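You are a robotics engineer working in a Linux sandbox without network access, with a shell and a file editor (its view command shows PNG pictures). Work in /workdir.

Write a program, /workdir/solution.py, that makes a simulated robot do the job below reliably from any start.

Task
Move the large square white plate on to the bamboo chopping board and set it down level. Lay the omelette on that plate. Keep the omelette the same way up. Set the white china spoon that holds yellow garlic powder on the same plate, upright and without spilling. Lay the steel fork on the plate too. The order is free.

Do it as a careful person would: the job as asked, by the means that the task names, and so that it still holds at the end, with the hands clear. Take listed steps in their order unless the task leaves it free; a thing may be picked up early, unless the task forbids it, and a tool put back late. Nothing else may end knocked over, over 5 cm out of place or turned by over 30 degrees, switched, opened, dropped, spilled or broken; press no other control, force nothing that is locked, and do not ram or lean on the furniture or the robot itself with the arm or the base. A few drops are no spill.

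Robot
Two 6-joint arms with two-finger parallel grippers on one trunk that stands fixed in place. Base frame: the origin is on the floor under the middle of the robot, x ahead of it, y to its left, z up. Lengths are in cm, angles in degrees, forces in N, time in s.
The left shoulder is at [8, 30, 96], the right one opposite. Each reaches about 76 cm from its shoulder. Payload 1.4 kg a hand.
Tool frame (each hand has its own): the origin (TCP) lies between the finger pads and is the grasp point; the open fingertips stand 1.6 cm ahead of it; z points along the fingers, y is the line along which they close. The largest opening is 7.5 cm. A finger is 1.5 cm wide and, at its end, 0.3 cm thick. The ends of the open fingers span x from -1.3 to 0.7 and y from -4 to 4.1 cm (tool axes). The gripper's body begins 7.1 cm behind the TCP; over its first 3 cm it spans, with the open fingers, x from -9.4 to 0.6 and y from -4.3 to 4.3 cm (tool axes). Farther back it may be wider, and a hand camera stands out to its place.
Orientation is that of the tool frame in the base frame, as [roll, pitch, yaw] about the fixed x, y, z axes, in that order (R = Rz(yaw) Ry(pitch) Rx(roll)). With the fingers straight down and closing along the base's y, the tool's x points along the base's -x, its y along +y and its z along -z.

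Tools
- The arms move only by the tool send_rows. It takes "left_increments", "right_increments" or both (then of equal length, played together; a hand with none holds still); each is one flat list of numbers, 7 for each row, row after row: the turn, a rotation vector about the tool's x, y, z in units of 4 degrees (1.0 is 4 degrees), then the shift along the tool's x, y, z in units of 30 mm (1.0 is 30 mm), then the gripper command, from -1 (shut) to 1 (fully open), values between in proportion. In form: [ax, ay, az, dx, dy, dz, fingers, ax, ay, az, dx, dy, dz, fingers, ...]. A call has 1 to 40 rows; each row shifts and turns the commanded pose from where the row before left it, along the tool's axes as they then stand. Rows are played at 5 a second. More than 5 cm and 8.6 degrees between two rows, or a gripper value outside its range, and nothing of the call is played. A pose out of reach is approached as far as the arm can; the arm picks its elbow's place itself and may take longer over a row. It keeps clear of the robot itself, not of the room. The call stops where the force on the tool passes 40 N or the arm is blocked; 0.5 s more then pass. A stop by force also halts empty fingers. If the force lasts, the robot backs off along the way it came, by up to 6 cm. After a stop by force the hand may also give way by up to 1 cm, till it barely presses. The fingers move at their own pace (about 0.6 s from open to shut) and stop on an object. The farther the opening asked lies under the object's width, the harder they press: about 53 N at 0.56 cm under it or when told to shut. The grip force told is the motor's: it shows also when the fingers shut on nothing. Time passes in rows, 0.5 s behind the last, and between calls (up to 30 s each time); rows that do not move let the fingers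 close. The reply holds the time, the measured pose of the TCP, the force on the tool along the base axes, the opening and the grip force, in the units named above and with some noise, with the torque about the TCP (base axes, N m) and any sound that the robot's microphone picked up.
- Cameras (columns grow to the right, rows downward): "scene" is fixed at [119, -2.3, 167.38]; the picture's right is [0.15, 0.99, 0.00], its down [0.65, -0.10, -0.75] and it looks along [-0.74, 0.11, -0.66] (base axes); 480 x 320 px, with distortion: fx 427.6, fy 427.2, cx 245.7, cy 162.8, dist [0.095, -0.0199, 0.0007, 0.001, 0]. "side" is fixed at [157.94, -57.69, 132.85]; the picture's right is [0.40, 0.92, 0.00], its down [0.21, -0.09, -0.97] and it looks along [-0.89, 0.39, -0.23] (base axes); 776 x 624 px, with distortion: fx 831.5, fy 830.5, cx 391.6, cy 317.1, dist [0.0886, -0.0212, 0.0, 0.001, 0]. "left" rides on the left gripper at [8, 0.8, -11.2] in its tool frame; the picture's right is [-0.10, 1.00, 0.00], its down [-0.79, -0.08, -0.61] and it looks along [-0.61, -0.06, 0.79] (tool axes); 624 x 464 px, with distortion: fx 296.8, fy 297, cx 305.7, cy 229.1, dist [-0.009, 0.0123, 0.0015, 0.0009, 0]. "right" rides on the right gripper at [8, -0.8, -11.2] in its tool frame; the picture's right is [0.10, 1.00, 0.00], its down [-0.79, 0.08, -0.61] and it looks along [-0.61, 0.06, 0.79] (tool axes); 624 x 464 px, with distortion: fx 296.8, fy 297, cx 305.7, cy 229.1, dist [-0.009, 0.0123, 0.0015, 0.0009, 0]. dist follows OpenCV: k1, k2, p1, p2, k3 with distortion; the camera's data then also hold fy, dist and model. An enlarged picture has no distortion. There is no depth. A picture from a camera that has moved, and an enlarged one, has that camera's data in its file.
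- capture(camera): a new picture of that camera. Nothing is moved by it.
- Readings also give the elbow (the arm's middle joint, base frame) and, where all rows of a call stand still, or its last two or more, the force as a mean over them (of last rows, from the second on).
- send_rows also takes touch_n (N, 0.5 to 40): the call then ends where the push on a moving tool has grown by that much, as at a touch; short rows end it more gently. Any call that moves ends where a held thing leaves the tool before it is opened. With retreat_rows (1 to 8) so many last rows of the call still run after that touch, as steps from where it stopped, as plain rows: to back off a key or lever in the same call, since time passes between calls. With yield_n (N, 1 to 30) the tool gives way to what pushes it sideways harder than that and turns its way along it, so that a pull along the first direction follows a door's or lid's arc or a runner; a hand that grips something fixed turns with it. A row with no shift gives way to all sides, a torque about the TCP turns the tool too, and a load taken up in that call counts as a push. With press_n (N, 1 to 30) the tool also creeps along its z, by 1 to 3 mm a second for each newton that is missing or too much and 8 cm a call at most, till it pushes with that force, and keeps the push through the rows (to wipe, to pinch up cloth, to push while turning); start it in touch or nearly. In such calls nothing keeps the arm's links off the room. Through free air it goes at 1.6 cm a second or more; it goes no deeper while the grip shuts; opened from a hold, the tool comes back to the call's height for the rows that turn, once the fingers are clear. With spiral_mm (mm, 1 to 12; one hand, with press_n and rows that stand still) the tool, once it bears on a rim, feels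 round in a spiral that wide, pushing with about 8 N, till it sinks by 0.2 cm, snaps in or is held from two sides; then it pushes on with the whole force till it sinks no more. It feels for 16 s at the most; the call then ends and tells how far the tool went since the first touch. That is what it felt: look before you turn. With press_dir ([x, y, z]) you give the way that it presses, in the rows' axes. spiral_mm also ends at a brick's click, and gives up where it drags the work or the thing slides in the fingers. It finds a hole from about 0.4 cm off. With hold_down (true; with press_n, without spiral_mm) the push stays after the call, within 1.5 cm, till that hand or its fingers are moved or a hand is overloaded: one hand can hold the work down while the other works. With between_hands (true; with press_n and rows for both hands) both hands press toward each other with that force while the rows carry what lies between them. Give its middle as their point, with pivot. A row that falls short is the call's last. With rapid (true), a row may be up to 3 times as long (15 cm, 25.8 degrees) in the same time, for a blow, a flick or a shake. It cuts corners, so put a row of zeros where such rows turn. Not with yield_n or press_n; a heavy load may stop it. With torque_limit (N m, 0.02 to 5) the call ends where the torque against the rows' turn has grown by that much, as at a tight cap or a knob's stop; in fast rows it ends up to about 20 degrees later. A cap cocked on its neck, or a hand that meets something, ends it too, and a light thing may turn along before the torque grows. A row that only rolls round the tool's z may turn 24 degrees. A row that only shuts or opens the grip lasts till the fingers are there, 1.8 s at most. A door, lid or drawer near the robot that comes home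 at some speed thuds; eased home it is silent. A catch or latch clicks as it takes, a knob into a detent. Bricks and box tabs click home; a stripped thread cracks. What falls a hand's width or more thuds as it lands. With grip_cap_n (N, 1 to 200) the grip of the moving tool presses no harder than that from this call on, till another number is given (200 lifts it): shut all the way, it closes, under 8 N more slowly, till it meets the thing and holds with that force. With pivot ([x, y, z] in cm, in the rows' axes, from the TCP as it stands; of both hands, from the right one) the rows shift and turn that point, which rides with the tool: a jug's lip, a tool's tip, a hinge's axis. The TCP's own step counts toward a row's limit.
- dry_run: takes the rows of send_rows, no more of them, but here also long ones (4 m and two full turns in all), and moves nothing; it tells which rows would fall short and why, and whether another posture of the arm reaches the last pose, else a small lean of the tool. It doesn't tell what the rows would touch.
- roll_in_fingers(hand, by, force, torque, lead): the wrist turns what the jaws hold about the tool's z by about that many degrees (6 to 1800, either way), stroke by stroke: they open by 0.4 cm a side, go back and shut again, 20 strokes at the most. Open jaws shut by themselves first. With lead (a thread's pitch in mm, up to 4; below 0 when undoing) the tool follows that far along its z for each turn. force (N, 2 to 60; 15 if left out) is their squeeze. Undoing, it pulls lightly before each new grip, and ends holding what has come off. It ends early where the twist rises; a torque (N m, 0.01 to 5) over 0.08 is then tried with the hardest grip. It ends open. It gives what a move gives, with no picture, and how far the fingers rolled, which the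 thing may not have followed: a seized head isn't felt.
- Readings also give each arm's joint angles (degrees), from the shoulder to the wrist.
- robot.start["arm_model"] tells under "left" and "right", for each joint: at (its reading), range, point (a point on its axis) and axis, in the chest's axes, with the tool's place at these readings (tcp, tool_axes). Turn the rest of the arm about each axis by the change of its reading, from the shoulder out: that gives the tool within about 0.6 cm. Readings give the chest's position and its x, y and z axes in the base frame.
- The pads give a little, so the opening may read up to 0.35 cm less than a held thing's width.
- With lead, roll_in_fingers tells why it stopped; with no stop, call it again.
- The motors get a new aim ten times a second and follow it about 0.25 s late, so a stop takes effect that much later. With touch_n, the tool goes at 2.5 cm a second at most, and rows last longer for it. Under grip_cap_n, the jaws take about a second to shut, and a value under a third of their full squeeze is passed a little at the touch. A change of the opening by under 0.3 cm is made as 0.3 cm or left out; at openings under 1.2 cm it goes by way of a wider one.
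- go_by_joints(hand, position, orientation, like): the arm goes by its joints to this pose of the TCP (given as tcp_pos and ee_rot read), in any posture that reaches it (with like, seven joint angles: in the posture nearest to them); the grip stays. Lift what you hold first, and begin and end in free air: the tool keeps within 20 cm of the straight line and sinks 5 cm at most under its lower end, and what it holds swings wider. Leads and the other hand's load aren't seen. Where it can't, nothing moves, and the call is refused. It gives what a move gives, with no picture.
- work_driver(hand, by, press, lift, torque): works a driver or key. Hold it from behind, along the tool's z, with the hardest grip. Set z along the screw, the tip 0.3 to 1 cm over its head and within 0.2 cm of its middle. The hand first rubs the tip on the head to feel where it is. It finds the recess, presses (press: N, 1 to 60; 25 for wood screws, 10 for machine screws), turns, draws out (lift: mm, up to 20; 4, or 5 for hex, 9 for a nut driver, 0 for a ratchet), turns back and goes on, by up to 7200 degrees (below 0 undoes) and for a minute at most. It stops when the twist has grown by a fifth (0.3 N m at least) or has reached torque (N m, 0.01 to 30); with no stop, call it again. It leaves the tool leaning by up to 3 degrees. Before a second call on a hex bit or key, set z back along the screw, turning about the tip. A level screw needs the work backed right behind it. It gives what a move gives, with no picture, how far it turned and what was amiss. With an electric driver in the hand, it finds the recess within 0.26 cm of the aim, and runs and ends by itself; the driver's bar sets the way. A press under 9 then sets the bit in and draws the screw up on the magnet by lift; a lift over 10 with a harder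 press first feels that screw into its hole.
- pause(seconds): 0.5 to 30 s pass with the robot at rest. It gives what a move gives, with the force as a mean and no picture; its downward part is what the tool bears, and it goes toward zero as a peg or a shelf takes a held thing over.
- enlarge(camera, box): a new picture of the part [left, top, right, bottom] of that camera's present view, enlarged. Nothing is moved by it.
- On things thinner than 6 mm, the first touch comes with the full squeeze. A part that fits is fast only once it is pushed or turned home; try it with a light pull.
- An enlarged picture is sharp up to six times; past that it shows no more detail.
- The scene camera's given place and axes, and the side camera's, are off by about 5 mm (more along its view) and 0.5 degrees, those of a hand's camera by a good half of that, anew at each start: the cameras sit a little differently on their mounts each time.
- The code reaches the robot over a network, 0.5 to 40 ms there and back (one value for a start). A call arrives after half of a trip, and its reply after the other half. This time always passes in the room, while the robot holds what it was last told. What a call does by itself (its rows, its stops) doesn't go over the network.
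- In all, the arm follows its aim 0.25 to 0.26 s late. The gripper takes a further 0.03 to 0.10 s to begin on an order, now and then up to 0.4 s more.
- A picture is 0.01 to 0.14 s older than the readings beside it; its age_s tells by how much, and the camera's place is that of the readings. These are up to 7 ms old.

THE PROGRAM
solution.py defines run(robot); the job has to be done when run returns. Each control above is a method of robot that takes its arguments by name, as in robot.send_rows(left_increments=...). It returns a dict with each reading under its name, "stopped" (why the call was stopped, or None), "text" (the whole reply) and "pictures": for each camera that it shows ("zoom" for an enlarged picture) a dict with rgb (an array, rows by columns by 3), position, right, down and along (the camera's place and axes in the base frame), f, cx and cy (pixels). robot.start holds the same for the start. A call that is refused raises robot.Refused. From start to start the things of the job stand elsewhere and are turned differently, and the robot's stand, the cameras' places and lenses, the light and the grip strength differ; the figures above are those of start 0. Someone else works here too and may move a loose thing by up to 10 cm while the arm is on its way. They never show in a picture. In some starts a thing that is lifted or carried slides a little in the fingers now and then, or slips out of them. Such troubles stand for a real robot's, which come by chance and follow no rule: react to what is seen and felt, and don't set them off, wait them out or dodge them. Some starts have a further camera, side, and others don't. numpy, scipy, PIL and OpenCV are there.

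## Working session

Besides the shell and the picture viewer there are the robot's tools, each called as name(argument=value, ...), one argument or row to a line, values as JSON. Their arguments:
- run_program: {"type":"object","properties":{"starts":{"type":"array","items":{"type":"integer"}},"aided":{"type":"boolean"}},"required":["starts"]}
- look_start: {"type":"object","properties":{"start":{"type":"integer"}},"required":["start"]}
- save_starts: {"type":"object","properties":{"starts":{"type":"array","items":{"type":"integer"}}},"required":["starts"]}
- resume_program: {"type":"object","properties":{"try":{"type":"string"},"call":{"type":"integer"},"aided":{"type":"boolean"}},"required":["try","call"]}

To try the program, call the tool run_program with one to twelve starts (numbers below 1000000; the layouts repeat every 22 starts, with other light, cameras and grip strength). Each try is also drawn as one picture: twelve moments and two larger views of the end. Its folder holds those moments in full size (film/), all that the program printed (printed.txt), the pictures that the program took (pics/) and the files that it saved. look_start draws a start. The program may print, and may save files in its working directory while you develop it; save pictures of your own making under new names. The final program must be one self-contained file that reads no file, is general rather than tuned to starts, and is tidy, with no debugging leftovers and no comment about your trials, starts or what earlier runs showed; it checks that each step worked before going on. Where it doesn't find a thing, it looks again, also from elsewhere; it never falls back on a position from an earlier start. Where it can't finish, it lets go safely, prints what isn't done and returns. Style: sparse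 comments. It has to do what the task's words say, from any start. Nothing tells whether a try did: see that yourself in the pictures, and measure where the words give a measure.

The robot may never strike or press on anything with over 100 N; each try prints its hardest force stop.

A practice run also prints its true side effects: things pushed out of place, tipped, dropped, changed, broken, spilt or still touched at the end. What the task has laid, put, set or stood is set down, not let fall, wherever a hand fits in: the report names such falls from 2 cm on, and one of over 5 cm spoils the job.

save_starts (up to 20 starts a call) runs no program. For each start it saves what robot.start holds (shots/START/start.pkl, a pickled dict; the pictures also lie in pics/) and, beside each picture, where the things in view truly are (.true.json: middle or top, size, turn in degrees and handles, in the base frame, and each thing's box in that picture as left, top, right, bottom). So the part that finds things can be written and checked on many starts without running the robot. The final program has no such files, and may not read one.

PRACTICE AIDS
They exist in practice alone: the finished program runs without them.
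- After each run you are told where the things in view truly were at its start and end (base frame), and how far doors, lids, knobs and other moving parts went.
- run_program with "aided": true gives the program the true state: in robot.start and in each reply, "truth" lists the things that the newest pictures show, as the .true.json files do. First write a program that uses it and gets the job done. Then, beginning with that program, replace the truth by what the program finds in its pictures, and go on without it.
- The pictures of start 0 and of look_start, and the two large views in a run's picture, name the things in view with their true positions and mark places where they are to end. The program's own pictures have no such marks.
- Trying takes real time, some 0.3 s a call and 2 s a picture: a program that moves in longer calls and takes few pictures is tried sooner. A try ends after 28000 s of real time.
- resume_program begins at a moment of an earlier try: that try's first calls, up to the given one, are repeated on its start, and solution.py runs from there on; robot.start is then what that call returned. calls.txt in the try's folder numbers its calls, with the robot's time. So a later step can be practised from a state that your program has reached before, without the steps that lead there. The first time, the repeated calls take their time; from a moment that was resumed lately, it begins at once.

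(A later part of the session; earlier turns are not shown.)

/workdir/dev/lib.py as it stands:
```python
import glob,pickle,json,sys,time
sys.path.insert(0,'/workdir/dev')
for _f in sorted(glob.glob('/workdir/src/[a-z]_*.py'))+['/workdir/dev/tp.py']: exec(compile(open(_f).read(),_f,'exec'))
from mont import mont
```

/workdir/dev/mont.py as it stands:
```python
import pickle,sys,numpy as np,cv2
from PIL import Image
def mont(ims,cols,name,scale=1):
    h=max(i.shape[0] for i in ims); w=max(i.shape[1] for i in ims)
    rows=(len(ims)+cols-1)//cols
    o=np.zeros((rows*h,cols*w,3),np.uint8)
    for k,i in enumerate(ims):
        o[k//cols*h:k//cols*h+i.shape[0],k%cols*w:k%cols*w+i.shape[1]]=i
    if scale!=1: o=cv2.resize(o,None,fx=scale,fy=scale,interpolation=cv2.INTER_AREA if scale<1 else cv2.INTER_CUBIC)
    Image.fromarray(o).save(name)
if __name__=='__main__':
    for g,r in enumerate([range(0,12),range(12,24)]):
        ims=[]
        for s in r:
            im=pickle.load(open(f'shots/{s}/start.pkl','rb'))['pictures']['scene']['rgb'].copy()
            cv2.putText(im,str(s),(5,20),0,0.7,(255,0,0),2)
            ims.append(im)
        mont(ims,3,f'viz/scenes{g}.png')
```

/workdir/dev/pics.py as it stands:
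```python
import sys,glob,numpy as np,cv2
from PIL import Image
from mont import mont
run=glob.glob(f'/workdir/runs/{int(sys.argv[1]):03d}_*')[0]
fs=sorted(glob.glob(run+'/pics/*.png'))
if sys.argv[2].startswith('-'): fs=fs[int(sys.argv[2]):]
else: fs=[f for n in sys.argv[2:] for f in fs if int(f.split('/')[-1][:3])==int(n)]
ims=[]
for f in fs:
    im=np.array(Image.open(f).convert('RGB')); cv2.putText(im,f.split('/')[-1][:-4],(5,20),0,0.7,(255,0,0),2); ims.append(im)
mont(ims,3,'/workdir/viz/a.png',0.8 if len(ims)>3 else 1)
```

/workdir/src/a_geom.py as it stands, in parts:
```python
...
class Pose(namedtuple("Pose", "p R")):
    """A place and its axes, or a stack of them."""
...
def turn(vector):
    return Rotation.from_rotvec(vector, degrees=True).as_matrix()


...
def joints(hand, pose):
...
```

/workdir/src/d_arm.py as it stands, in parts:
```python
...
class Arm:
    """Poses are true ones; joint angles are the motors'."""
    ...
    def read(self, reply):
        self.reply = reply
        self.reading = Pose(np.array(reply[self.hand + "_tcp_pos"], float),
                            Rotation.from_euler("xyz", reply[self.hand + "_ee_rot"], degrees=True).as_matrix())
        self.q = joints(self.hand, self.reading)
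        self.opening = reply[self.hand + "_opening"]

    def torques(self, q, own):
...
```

View /workdir/viz/a.png

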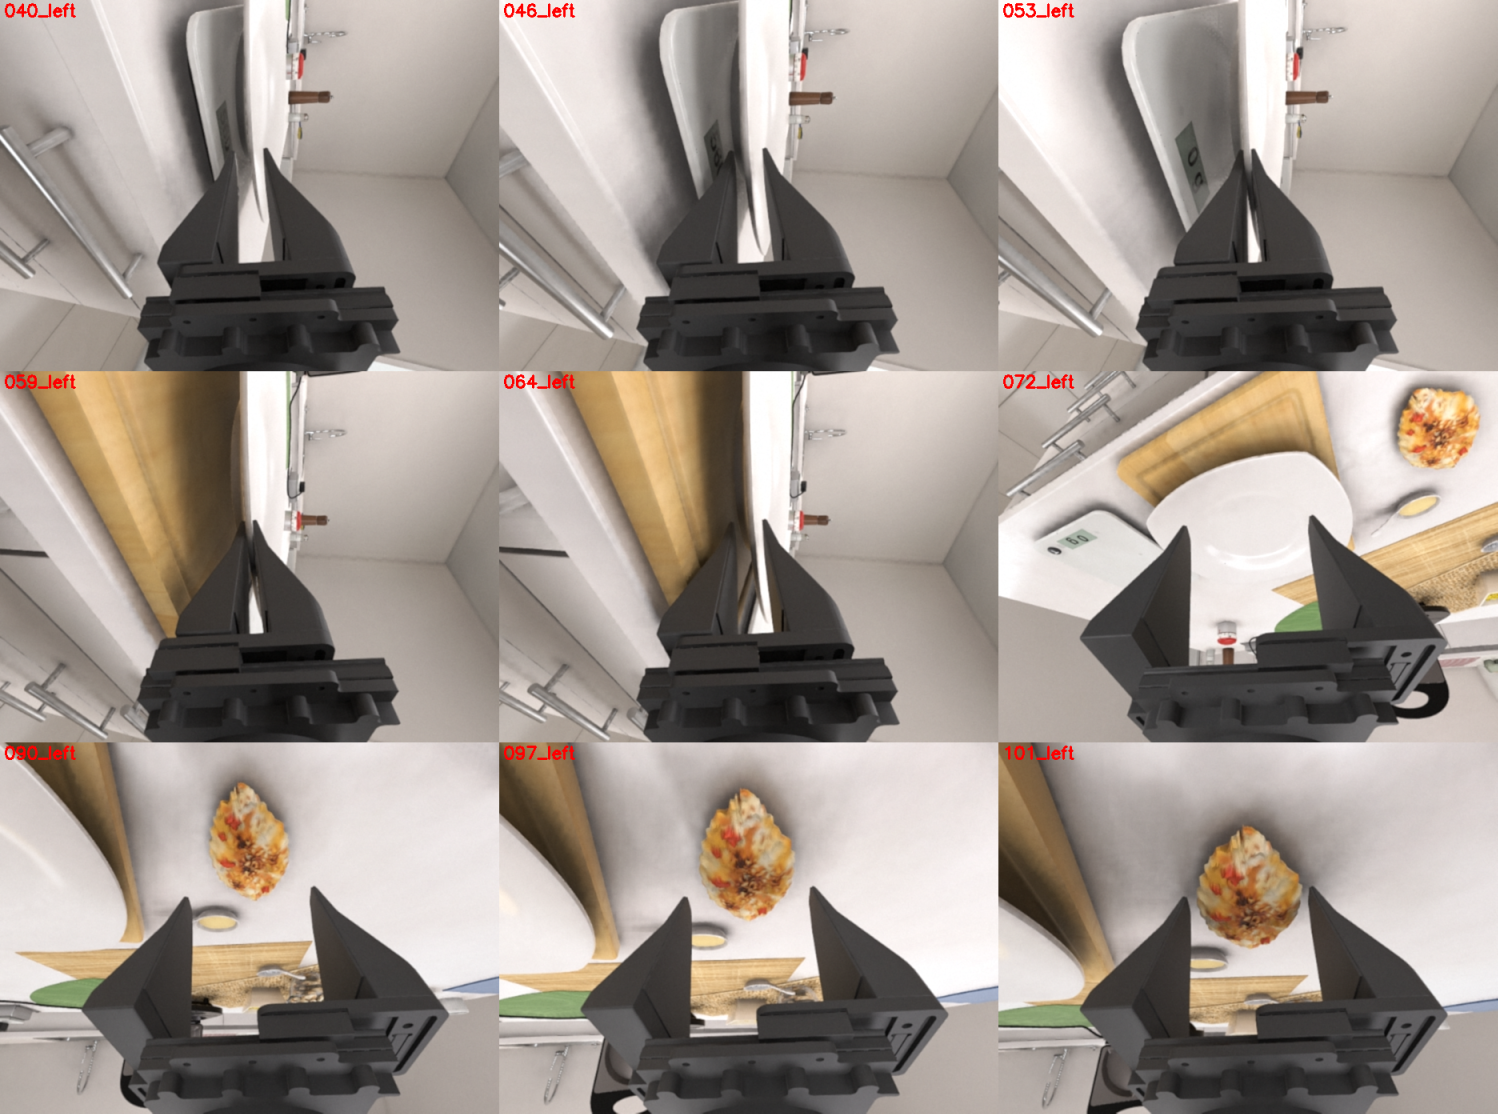

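```bash
cd /workdir; cat > solution.py <<'E'
import numpy as np
from scipy.spatial.transform import Rotation
def run(robot):
    R=Rotation.from_euler('xyz',robot.start['left_ee_rot'],degrees=True).as_matrix()
    def om():
        r=robot.capture(camera='left')
        return [t for t in r['truth'] if t['name']=='omelette']
    def move(dz,g,n=4,**k):
        r=robot.send_rows(left_increments=([0,0,0]+list(R.T@[0,0,dz/n/3])+[2*g/7.5-1])*n,**k)
        print(dz,g,r['left_opening'],r['left_grasp_force'],r['left_tcp_pos'],r['left_wrist_force'],r['stopped'])
    for g in (6.2,5.8,5.4,5.0,4.6,4.2):
        move(0,g,3,grip_cap_n=4)
    print(om())
    move(3,4.2,8); print(om())
    r=robot.enlarge(camera='side',box=[430,330,650,500]); r=robot.enlarge(camera='scene',box=[300,140,400,230])
    move(-3,4.2,8); print(om())
    for g in (3.8,3.4,3.0,0):
        move(0,g,4)
    print(om())
    move(3,0,8); print(om())
    r=robot.enlarge(camera='side',box=[430,330,650,500]); r=robot.enlarge(camera='scene',box=[300,140,400,230])
    move(-3,0,8); move(0,6.8,4); print(om()); move(6,6.8,8); print(om())
E
```

```text
(no output)
```

resume_program(
  try="009_start0",
  call=85,
  aided=true,
)

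```text
start 0: the program ran to its end; ended at 146 s after 27 calls; force stops 0; side effects: none; picture: runs/010_start0/film.png
truly, at the start (base frame, cm): square dinner plate middle [50.0, -12.0, 93.1], turned -90.0 degrees; chopping board top [50.7, 10.5, 91.7], turned 0.0 degrees; omelette middle [46.5, 33.0, 91.0]; china garlic spoon middle [57.9, 30.4, 91.4], turned 100.0 degrees; fork middle [35.4, 42.6, 91.1], turned 83.0 degrees; bamboo chopping board middle [49.0, 13.0, 90.9], turned 0.0 degrees; kitchen scale tare button middle [39.4, -17.5, 91.9], slid to -0.0 (shut 0.0, open 0.2); kitchen scale middle [48.0, -12.0, 90.9], turned -90.0 degrees
truly, at the end (base frame, cm): square dinner plate middle [49.7, 11.6, 93.0], turned -90.0 degrees; chopping board top [50.7, 10.5, 91.7], turned 0.0 degrees; omelette middle [46.4, 32.9, 91.0]; china garlic spoon middle [57.9, 30.4, 91.4], turned 100.0 degrees; fork middle [35.4, 42.6, 91.1], turned 83.0 degrees; bamboo chopping board middle [49.0, 13.0, 90.9], turned 0.0 degrees; kitchen scale tare button middle [39.4, -17.5, 91.9], slid to -0.0 (shut 0.0, open 0.2); china salt spoon middle [73.5, 46.9, 91.6], turned -57.0 degrees; mushroom slice middle [75.9, 53.6, 95.5], turned -180.0 degrees; flat woven place mat middle [82.9, 30.2, 90.1], its own corners [[62.0, 47.5, 90.1], [74.6, 4.3, 90.1], [103.6, 12.8, 90.1], [91.0, 56.0, 90.1]], 100% lying open; kitchen scale middle [48.0, -12.0, 90.9], turned -90.0 degrees; glass mushroom bowl middle [77.7, 55.1, 93.0], turned -90.0 degrees
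truly, parts that move: kitchen scale tare button slides from 0 (shut) to 2 (open) mm: -0 at the start, -0 to -0 on the way, -0 at the end; top right island drawer slides from 0 (shut) to 475 (open) mm: 0 at the start, 0 to 0 on the way, 0 at the end; second right island drawer slides from 0 (shut) to 475 (open) mm: 0 at the start, 0 to 0 on the way, 0 at the end; island cupboard door turns from 0 (shut) to 108 (open) degrees: 0 at the start, 0 to 0 on the way, 0 at the end
0 6.2 6.29 0.1 [46.12, 32.61, 91.33] [-1.2, 0.3, 2.2] None
0 5.8 5.69 0.5 [46.11, 32.6, 91.33] [0.0, -0.1, 1.0] None
0 5.4 5.3 0.6 [46.11, 32.6, 91.32] [-0.9, -0.5, 1.1] None
0 5.0 4.91 0.7 [46.11, 32.6, 91.31] [-0.3, -0.4, 0.7] None
0 4.6 4.52 1.6 [46.11, 32.59, 91.31] [-2.7, -0.1, -0.5] None
0 4.2 4.16 1.7 [46.11, 32.6, 91.3] [-0.5, 0.9, 1.0] None
[{'name': 'omelette', 'centre': [46.5, 33.0, 91.0], 'corners': [[51.5, 34.2, 90.6], [50.8, 35.5, 90.9], [41.6, 31.7, 90.8], [42.3, 30.3, 91.0]], 'top_z': 92.4}]
3 4.2 4.15 0.9 [45.76, 32.59, 93.1] [0.0, 0.4, -2.8] None
[{'name': 'omelette', 'centre': [46.1, 32.9, 91.9], 'corners': [[50.9, 34.1, 90.9], [49.7, 35.8, 92.0], [41.2, 31.7, 91.4], [41.9, 30.3, 91.6]], 'top_z': 93.5}]
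-3 4.2 4.16 1.2 [46.09, 32.58, 91.44] [2.3, 0.6, 2.0] None
[{'name': 'omelette', 'centre': [46.4, 32.9, 91.0], 'corners': [[51.4, 34.1, 90.6], [50.7, 35.5, 90.9], [41.5, 31.7, 90.8], [42.2, 30.3, 91.0]], 'top_z': 92.4}]
0 3.8 3.8 1.7 [46.1, 32.58, 91.41] [-2.1, -0.7, 1.0] None
0 3.4 3.43 2.0 [46.1, 32.58, 91.41] [-2.1, 0.3, 1.8] None
0 3.0 3.37 2.2 [46.18, 32.58, 91.3] [1.0, -0.2, 1.9] None
0 0 3.37 1.9 [46.16, 32.58, 91.28] [1.2, -0.1, 1.8] None
[{'name': 'omelette', 'centre': [46.5, 32.9, 91.0], 'corners': [[51.5, 34.1, 90.6], [50.8, 35.5, 90.9], [41.4, 31.7, 90.8], [42.1, 30.3, 91.0]], 'top_z': 92.3}]
3 0 3.35 1.8 [45.75, 32.6, 93.07] [-1.1, -0.8, -3.8] None
[{'name': 'omelette', 'centre': [46.1, 32.9, 92.0], 'corners': [[50.9, 34.0, 90.9], [49.7, 35.8, 92.1], [41.1, 31.7, 91.6], [41.8, 30.3, 91.8]], 'top_z': 93.6}]
-3 0 2.41 3.5 [46.21, 32.68, 91.49] [3.5, -1.4, 4.8] None
0 6.8 6.79 0.0 [45.97, 32.62, 91.22] [2.0, 1.0, 1.9] None
[{'name': 'omelette', 'centre': [46.4, 32.9, 91.0], 'corners': [[51.3, 34.1, 90.7], [50.6, 35.4, 90.9], [41.5, 31.6, 90.8], [42.2, 30.2, 91.0]], 'top_z': 92.4}]
6 6.8 6.79 0.0 [46.04, 32.63, 96.36] [-0.7, 0.4, -2.2] None
[{'name': 'omelette', 'centre': [46.4, 32.9, 91.0], 'corners': [[51.3, 34.1, 90.7], [50.6, 35.4, 90.9], [41.5, 31.6, 90.8], [42.3, 30.2, 91.0]], 'top_z': 92.4}]
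```

```bash
cd /workdir; python3 dev/pics.py 10 -12
```

```text
(no output)
```

View /workdir/viz/a.png

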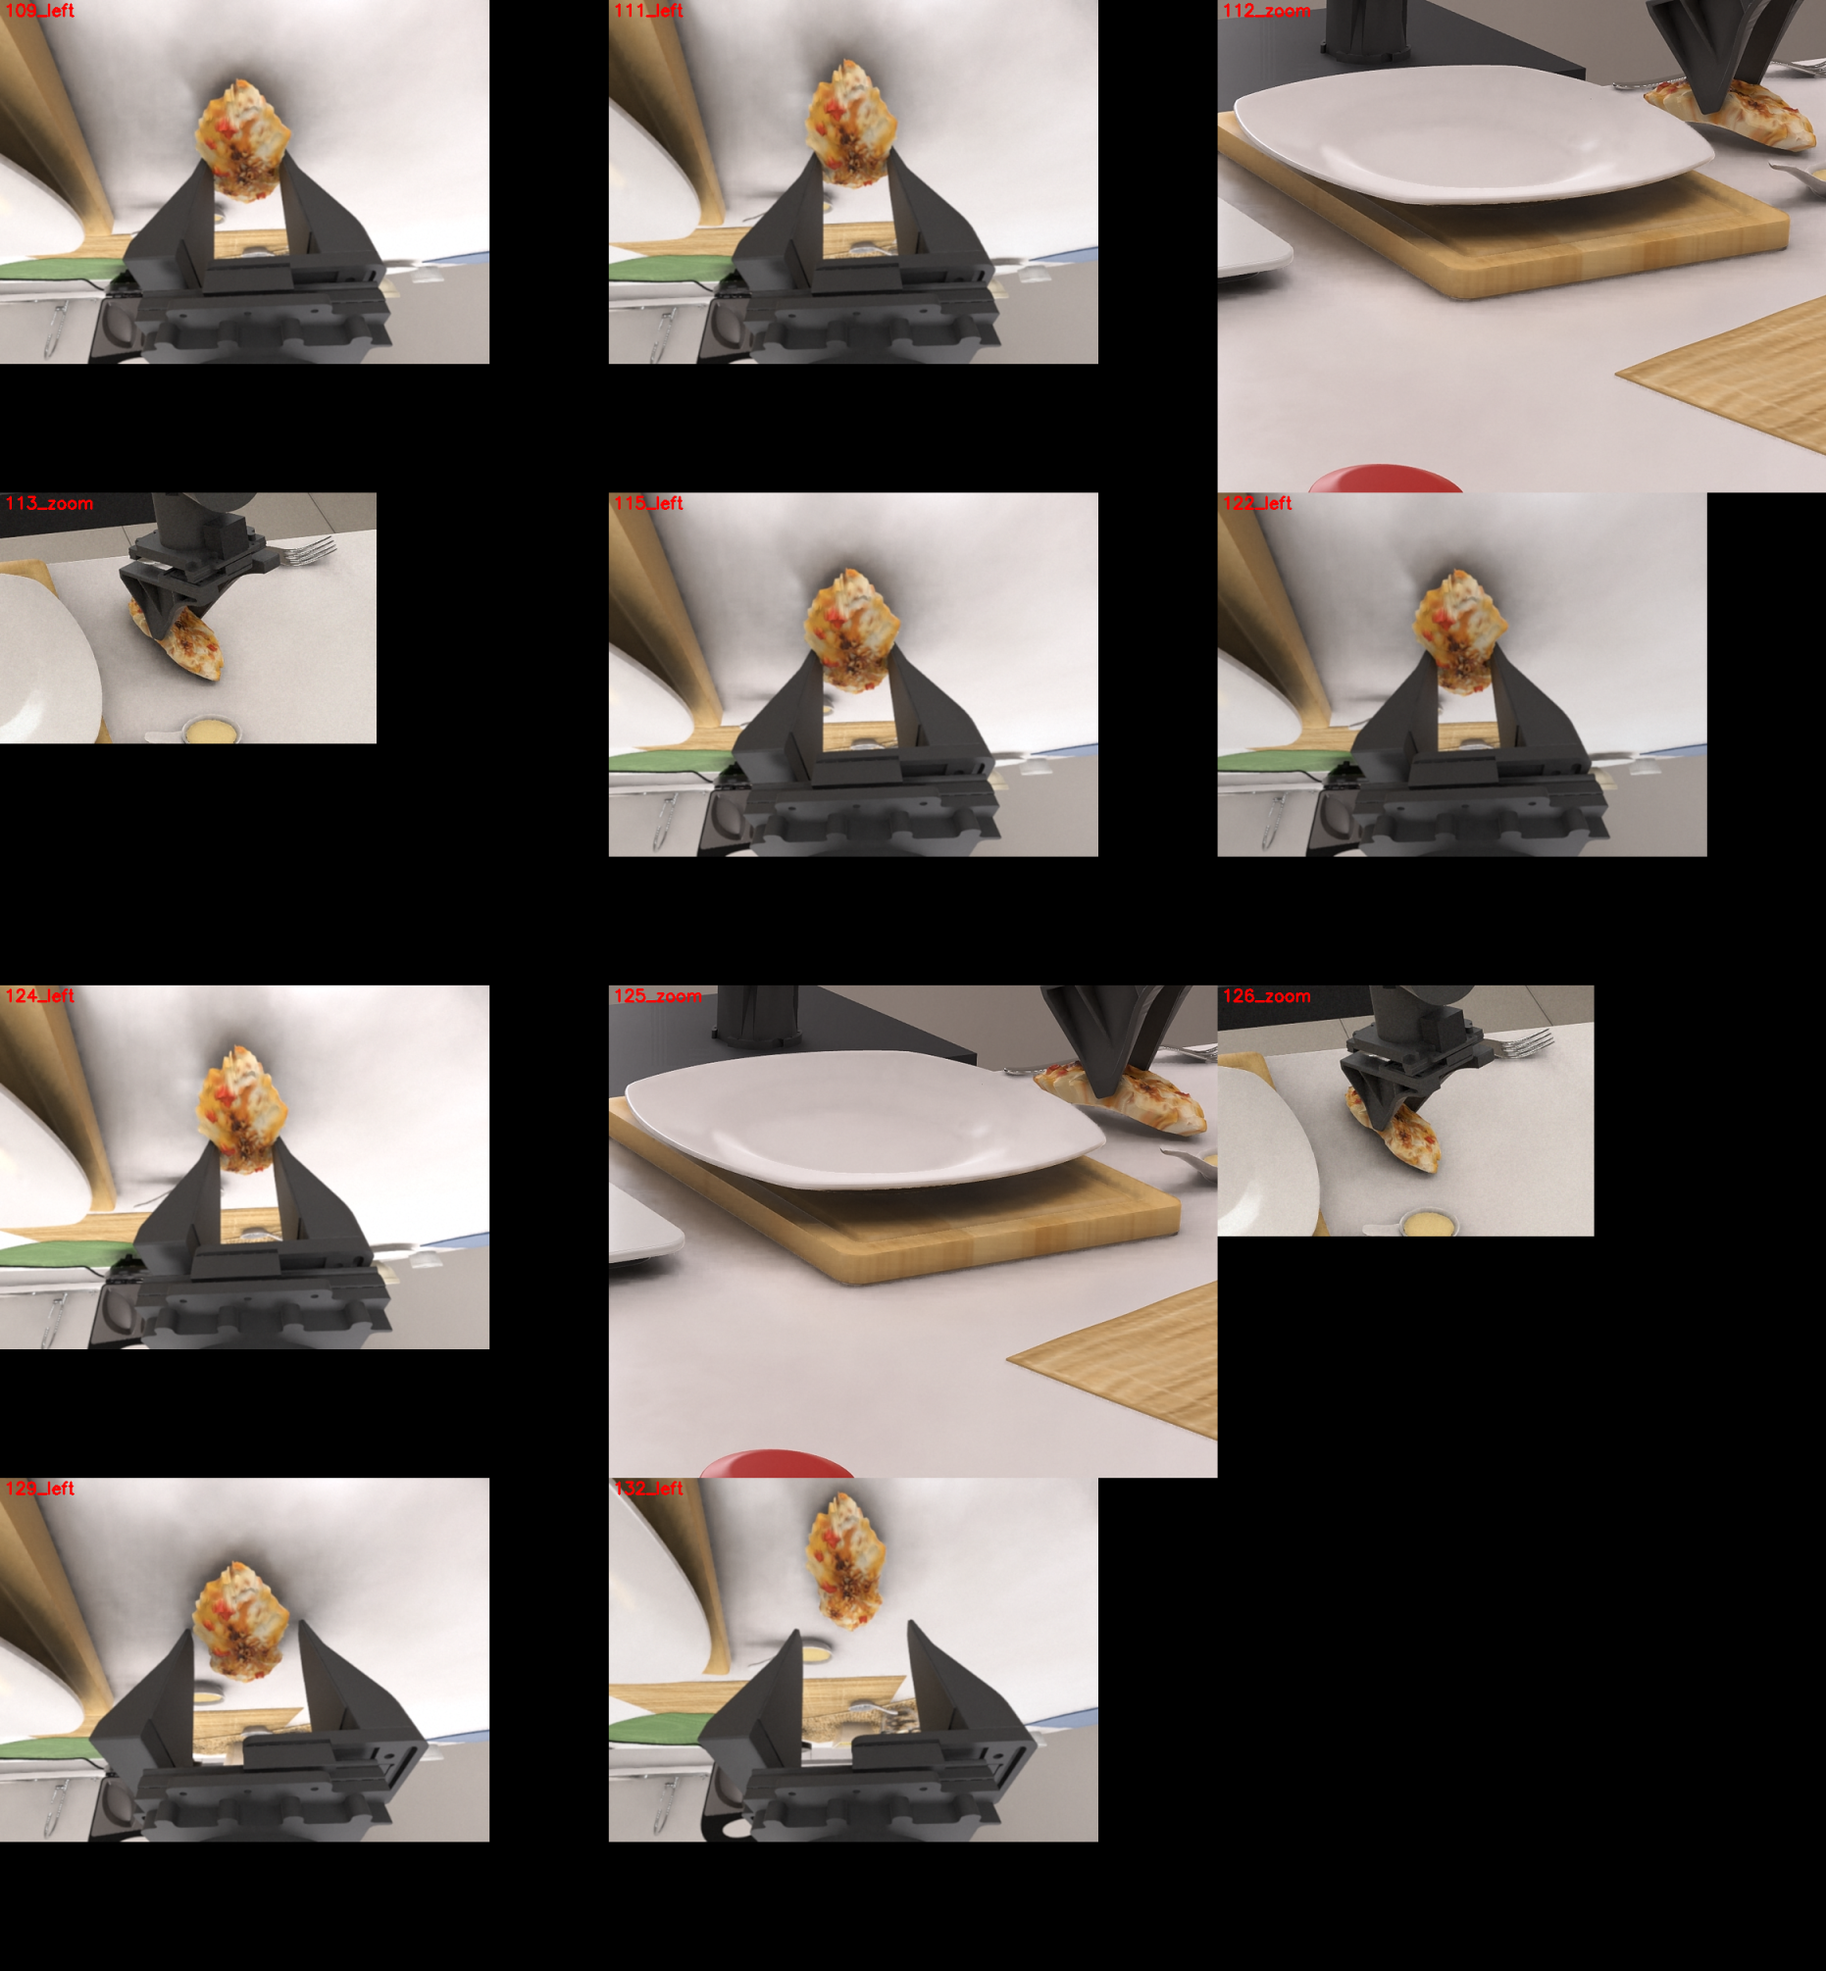

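```bash
cd /workdir; cat > solution.py <<'E'
import numpy as np
from scipy.spatial.transform import Rotation
def run(robot):
    R=Rotation.from_euler('xyz',robot.start['left_ee_rot'],degrees=True).as_matrix()
    def om():
        r=robot.capture(camera='left')
        print('   ',[(t['centre'],t['corners'],t['top_z']) for t in r['truth'] if t['name']=='omelette'])
    def move(dz,g,n=4,dx=0,**k):
        r=robot.send_rows(left_increments=([0,0,0]+list(R.T@[dx*0.92/n/3,dx*0.39/n/3,dz/n/3])+[2*g/7.5-1])*n,**k)
        print(dz,g,r['left_opening'],r['left_grasp_force'],r['left_tcp_pos'],r['left_wrist_force'],r['stopped'])
    move(0,7.5,2,dx=0.9)
    move(0,3.9,6,grip_cap_n=6); om()
    move(6,3.9,10); om()
    robot.enlarge(camera='side',box=[560,320,680,420])
    for k in range(2):
        move(0,3.9,8,dx=-4); move(0,3.9,8,dx=4); move(0,3.9,20); om()
    robot.enlarge(camera='side',box=[560,320,680,420])
    move(-5.8,3.9,10); om(); move(0,6.4,4); om(); move(6,6.4,8); om()
E
```

```text
(no output)
```

resume_program(
  try="009_start0",
  call=85,
  aided=true,
)

```text
start 0: the program ran to its end; ended at 147 s after 21 calls; force stops 0; side effects: none; picture: runs/011_start0/film.png
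truly, at the start (base frame, cm): square dinner plate middle [50.0, -12.0, 93.1], turned -90.0 degrees; chopping board top [50.7, 10.5, 91.7], turned 0.0 degrees; omelette middle [46.5, 33.0, 91.0]; china garlic spoon middle [57.9, 30.4, 91.4], turned 100.0 degrees; fork middle [35.4, 42.6, 91.1], turned 83.0 degrees; bamboo chopping board middle [49.0, 13.0, 90.9], turned 0.0 degrees; kitchen scale tare button middle [39.4, -17.5, 91.9], slid to -0.0 (shut 0.0, open 0.2); kitchen scale middle [48.0, -12.0, 90.9], turned -90.0 degrees
truly, at the end (base frame, cm): square dinner plate middle [49.7, 11.6, 93.0], turned -90.0 degrees; chopping board top [50.7, 10.5, 91.7], turned 0.0 degrees; omelette middle [46.8, 32.9, 91.0]; china garlic spoon middle [57.9, 30.4, 91.4], turned 100.0 degrees; fork middle [35.4, 42.6, 91.1], turned 83.0 degrees; bamboo chopping board middle [49.0, 13.0, 90.9], turned 0.0 degrees; kitchen scale tare button middle [39.4, -17.5, 91.9], slid to -0.0 (shut 0.0, open 0.2); china salt spoon middle [73.5, 46.9, 91.6], turned -57.0 degrees; mushroom slice middle [75.9, 53.6, 95.5], turned -180.0 degrees; mushroom slice middle [75.4, 54.8, 94.8], turned 162.0 degrees; flat woven place mat middle [82.9, 30.2, 90.1], its own corners [[62.0, 47.5, 90.1], [74.6, 4.3, 90.1], [103.6, 12.8, 90.1], [91.0, 56.0, 90.1]], 100% lying open; mushroom slice middle [78.4, 52.9, 95.2], turned -15.0 degrees; glass mushroom bowl middle [77.7, 55.1, 93.0], turned -90.0 degrees; kitchen scale middle [48.0, -12.0, 90.9], turned -90.0 degrees
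truly, parts that move: kitchen scale tare button slides from 0 (shut) to 2 (open) mm: -0 at the start, -0 to -0 on the way, -0 at the end
0 7.5 7.47 0.1 [46.43, 32.74, 91.19] [-8.7, -1.7, 0.1] None
0 3.9 3.74 2.0 [46.8, 32.8, 91.19] [-3.4, -0.6, -0.4] None
    [([46.6, 32.8, 91.0], [[51.6, 33.9, 90.6], [50.2, 35.6, 91.7], [41.6, 31.6, 90.8], [42.3, 30.2, 91.0]], 92.4)]
6 3.9 3.74 1.5 [46.83, 32.87, 96.19] [-1.4, -0.9, -3.3] None
    [([46.6, 32.9, 95.0], [[51.6, 34.0, 94.8], [50.9, 35.4, 95.0], [41.9, 31.7, 93.6], [43.0, 30.1, 94.8]], 96.6)]
0 3.9 3.74 1.5 [43.2, 31.44, 96.6] [6.3, 0.8, 2.2] None
0 3.9 3.74 1.3 [46.66, 32.79, 96.85] [-8.1, -1.8, -3.8] None
0 3.9 3.74 1.3 [46.69, 32.82, 96.9] [-4.4, -1.1, -2.2] None
    [([46.5, 32.8, 95.6], [[51.4, 34.0, 95.4], [50.7, 35.4, 95.5], [41.9, 31.7, 93.9], [42.9, 30.1, 95.1]], 97.3)]
0 3.9 3.74 1.6 [43.14, 31.47, 96.65] [4.4, 0.6, 0.9] None
0 3.9 3.74 0.9 [46.75, 32.86, 96.87] [-4.6, -0.4, -2.0] None
0 3.9 3.74 0.8 [46.77, 32.88, 96.88] [-4.0, -0.2, -2.5] None
    [([46.6, 32.9, 95.6], [[51.5, 34.1, 95.4], [50.8, 35.5, 95.5], [42.0, 31.8, 93.9], [43.0, 30.1, 95.1]], 97.3)]
-5.8 3.9 3.74 1.5 [47.09, 32.84, 91.79] [-0.2, -0.1, 2.8] None
    [([46.9, 32.9, 91.1], [[51.8, 34.1, 90.6], [51.1, 35.5, 90.8], [41.9, 31.7, 90.8], [42.6, 30.3, 91.0]], 92.5)]
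0 6.4 6.34 0.1 [46.92, 32.8, 91.39] [-2.6, 0.2, 1.0] None
    [([46.8, 32.9, 91.0], [[51.7, 34.0, 90.7], [51.0, 35.4, 90.9], [41.9, 31.7, 90.8], [42.6, 30.3, 91.0]], 92.3)]
6 6.4 6.34 0.0 [46.89, 32.92, 96.46] [-0.1, -0.9, -2.6] None
    [([46.8, 32.9, 91.0], [[51.7, 34.0, 90.7], [51.0, 35.4, 90.9], [41.9, 31.7, 90.8], [42.6, 30.4, 91.0]], 92.3)]
```

```bash
cd /workdir; python3 dev/pics.py 11 -9
```

```text
(no output)
```

View /workdir/viz/a.png

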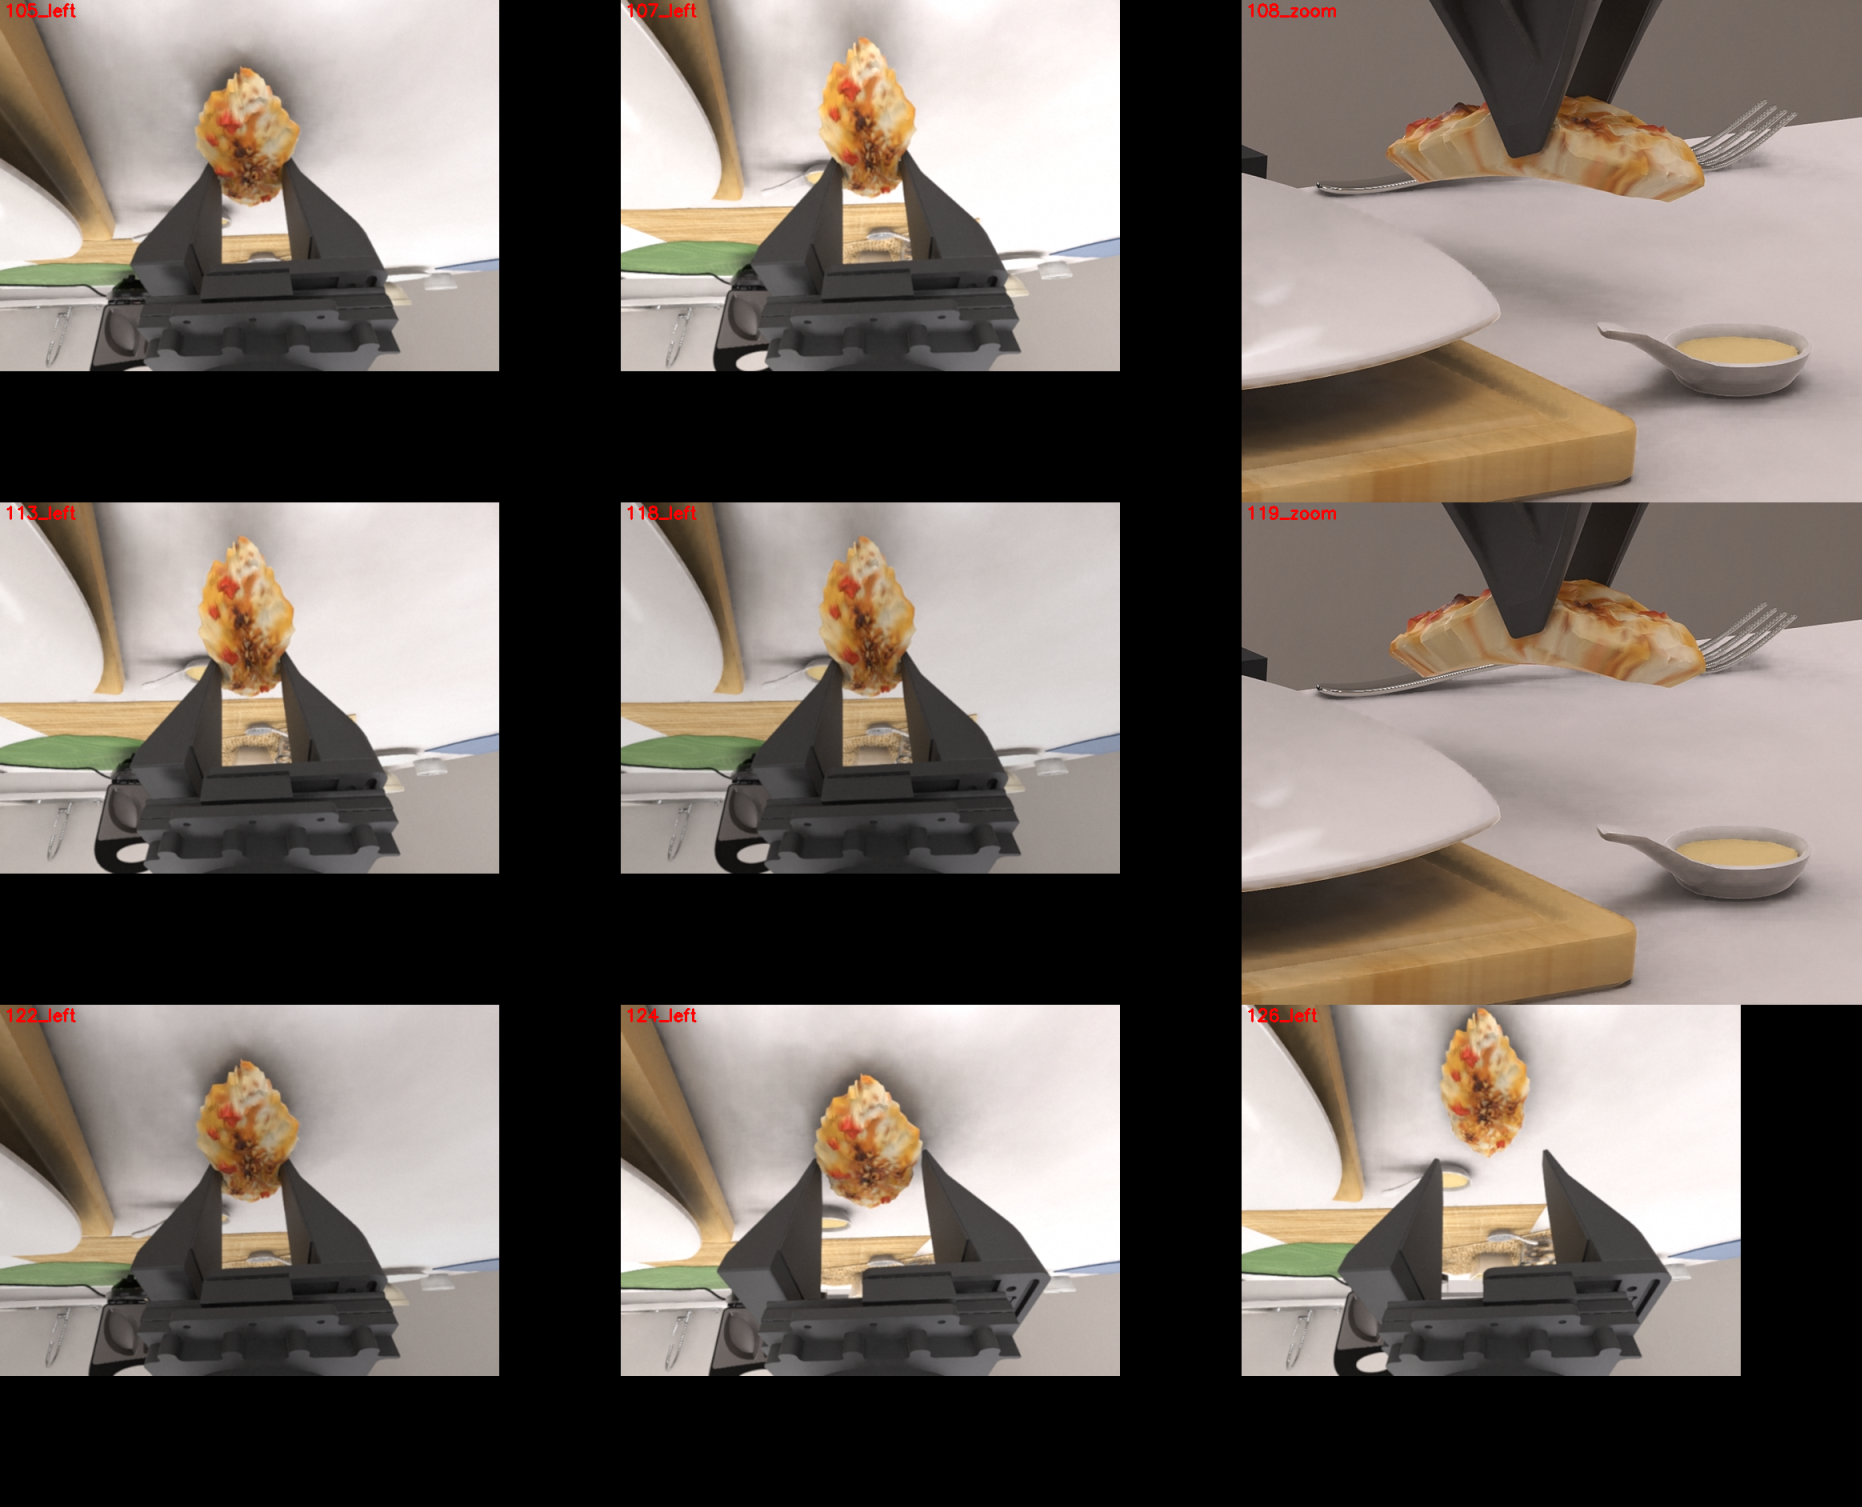

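```bash
cd /workdir; cat > dev/lag.py <<'E'
from lib import *
class Fake:
    def __init__(s,st): s.start=st
run=glob.glob(f'runs/{int(sys.argv[1]):03d}_*')[0]; s=int(run.split('start')[1])
st=pickle.load(open(f'shots/{s}/start.pkl','rb')); L=pickle.load(open(run+'/calls.pkl','rb'))
a=Arm(Fake(st),'left'); aim=a.aim; qprev=a.q
hold=Pose(np.array([-10.96,0.9,2.12]),None)
for n,(name,k,r) in enumerate(L,1):
    if name!='send_rows' or 'left_increments' not in k: continue
    for row in np.reshape(k['left_increments'],(-1,7)): aim=aim@Pose(row[3:6]*3,turn(row[:3]*4))
    a.read(r); lag=joints('left',aim)-a.q
    a.load=(5.5,a.reading.R.T@np.array([10.96,-0.9,-1.0]))
    if int(sys.argv[2])<=n<=int(sys.argv[3]): print(n,'q',a.q.round(0),'dq',a.q-qprev,'lag',lag,'tq',a.torques(a.q,0),r['left_opening'])
    qprev=a.q
E
python3 dev/lag.py 9 28 58
```

```text
28 q [  6. -33. 146.  20.  40. -64.] dq [ 0.1  -0.34  0.33 -0.11  0.23  0.03] lag [ 0.08  0.18  0.22 -0.45  0.21 -0.06] tq [ 0.    1.81  2.59  1.23 -0.6  -0.11] 1.73
30 q [-73.  36.  86.  11. -67.  49.] dq [ -79.04   68.24  -60.13   -8.74 -106.95  113.74] lag [-0.11  0.28 -0.01 -0.86 -0.19  0.84] tq [ 0.    2.72  1.87  0.55  1.   -0.19] 1.73
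31 q [-73.  41.  91.   1. -67.  50.] dq [ -0.12   5.02   5.58 -10.82  -0.06   0.1 ] lag [-0.16  0.68  0.42 -0.89 -0.29  0.64] tq [ 0.    2.72  1.77  0.55  1.   -0.19] 1.73
32 q [-73.  41.  91.   0. -67.  50.] dq [ 0.04  0.11 -0.01 -0.13  0.01  0.13] lag [-0.12  0.88 -0.21 -0.7  -0.45  0.46] tq [ 0.    2.72  1.77  0.55  1.   -0.19] 1.73
33 q [-73.  41.  91.   0. -67.  50.] dq [-0.04  0.11  0.15 -0.3   0.02  0.15] lag [-0.13  0.98 -0.43 -0.23 -0.62  0.16] tq [ 0.    2.72  1.77  0.55  1.   -0.19] 1.73
34 q [-73.  41.  91.  -0. -68.  50.] dq [ 0.08  0.5  -0.1  -0.15 -0.42 -0.02] lag [-0.19  0.55 -0.58  0.18 -0.37 -0.02] tq [ 0.    2.72  1.76  0.55  1.   -0.18] 1.73
36 q [-68.  45.  89.  -8. -64.  57.] dq [ 4.61  3.42 -2.76 -7.54  3.79  7.23] lag [ 0.32  0.75 -0.26 -0.71  0.49  0.34] tq [ 0.    2.93  1.91  0.7   0.85 -0.19] 1.73
37 q [-68.  45.  89.  -8. -64.  57.] dq [ 0.1   0.06 -0.02 -0.1   0.05 -0.13] lag [ 0.36  0.44  0.59 -0.84  0.76  0.11] tq [ 0.    2.93  1.91  0.7   0.85 -0.19] 1.73
38 q [-68.  45.  89.  -8. -63.  57.] dq [ 0.01 -0.08  0.68 -0.8   0.51 -0.  ] lag [ 0.34  0.43  0.15 -0.18  0.54  0.26] tq [ 0.    2.93  1.91  0.71  0.84 -0.19] 1.73
39 q [-68.  45.  89.  -8. -63.  57.] dq [ 0.05  0.06 -0.24  0.48 -0.21  0.08] lag [ 0.3   0.5  -0.51  0.29  0.19  0.19] tq [ 0.    2.93  1.91  0.71  0.85 -0.19] 1.73
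41 q [-68.  45.  89.  -8. -63.  57.] dq [ 0.02 -0.   -0.02  0.39  0.12  0.09] lag [ 0.28  0.5  -0.49 -0.1   0.07  0.09] tq [ 0.    2.93  1.91  0.71  0.86 -0.19] 0.42
42 q [-68.  44.  88.  -3. -62.  56.] dq [ 0.04 -1.15 -1.5   4.54  1.38 -0.65] lag [ 0.12 -2.65 -1.27 -2.57 -2.25  1.21] tq [ 0.    2.94  1.94  0.71  0.89 -0.19] 0.42
43 q [-68.  43.  88.  -4. -62.  57.] dq [-0.03 -0.41  0.73 -0.57 -0.    0.24] lag [ 0.   -2.99 -0.84 -4.15 -3.63  1.46] tq [ 0.    2.93  1.94  0.71  0.89 -0.19] 0.42
44 q [-68.  43.  88.  -5. -62.  57.] dq [-0.03 -0.41  0.11 -1.33 -0.11  0.59] lag [ 0.01 -2.98 -1.39 -4.   -5.36  1.42] tq [ 0.    2.94  1.95  0.72  0.85 -0.2 ] 0.42
45 q [-68.  43.  88.  -5. -63.  57.] dq [ 0.12 -0.14 -0.11 -0.1  -1.4   0.22] lag [-0.11 -2.75 -1.48 -3.92 -5.71  1.16] tq [ 0.    2.93  1.94  0.71  0.85 -0.19] 0.42
47 q [-52.   7. 149. -40. -51.  71.] dq [ 16.44 -35.57  60.95 -35.46  12.36  13.65] lag [ 0.41 -1.54 -0.85 -7.65 -2.29  1.92] tq [ 0.    2.13  1.94  1.1   0.57 -0.16] 0.42
48 q [-51.   7. 150. -42. -49.  72.] dq [ 0.06  0.15  0.37 -1.63  1.98  0.62] lag [ 0.44 -0.38 -1.31 -7.32 -2.47  1.76] tq [ 0.    2.16  1.97  1.14  0.54 -0.18] 0.42
49 q [-51.   8. 150. -43. -49.  72.] dq [ 0.08  1.16  0.07 -0.45  0.04  0.1 ] lag [ 0.37 -0.95 -1.92 -6.87 -2.3   1.37] tq [ 0.    2.16  1.94  1.13  0.55 -0.18] 0.42
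50 q [-51.   8. 149. -43. -49.  72.] dq [ 0.07 -0.12 -0.22 -0.4   0.5  -0.3 ] lag [ 0.25 -1.76 -1.97 -6.47 -2.63  1.54] tq [ 0.    2.17  1.96  1.15  0.54 -0.19] 0.42
52 q [-51.  12. 150. -48. -49.  72.] dq [ 0.02  3.47  0.46 -4.77 -0.24  0.51] lag [ 0.14 -0.39 -0.84 -7.21 -3.19  1.29] tq [ 0.    2.18  1.89  1.15  0.52 -0.19] 0.42
53 q [-51.  12. 150. -48. -48.  72.] dq [-0.02  0.45  0.29 -0.6   0.37 -0.21] lag [-0.03  1.15  0.14 -0.43  0.71 -0.43] tq [ 0.    2.18  1.87  1.15  0.52 -0.19] 0.42
54 q [-51.  13. 150. -49. -48.  72.] dq [ 0.01  0.43 -0.02 -0.19  0.2   0.09] lag [-0.03  0.72  0.17 -0.24  0.51 -0.52] tq [ 0.    2.19  1.87  1.15  0.52 -0.19] 1.72
56 q [-59.   5. 154. -40. -55.  66.] dq [-7.5  -8.    4.11  8.29 -6.71 -5.42] lag [-0.23 -0.33  0.13  0.37 -0.47 -0.59] tq [ 0.    1.88  1.76  0.97  0.66 -0.19] 1.72
57 q [-59.  -9. 148. -20. -55.  66.] dq [  0.15 -14.18  -6.36  20.13  -0.2   -0.62] lag [-0.14 -0.28 -0.63  0.5  -0.35 -0.1 ] tq [ 0.    1.87  2.11  0.97  0.65 -0.19] 1.72
58 q [-59.  -9. 148. -20. -55.  66.] dq [ 0.03 -0.01 -0.17  0.41 -0.04 -0.11] lag [-0.17 -0.26 -0.45  0.08 -0.31  0.01] tq [ 0.    1.87  2.11  0.97  0.65 -0.19] 7.47
```

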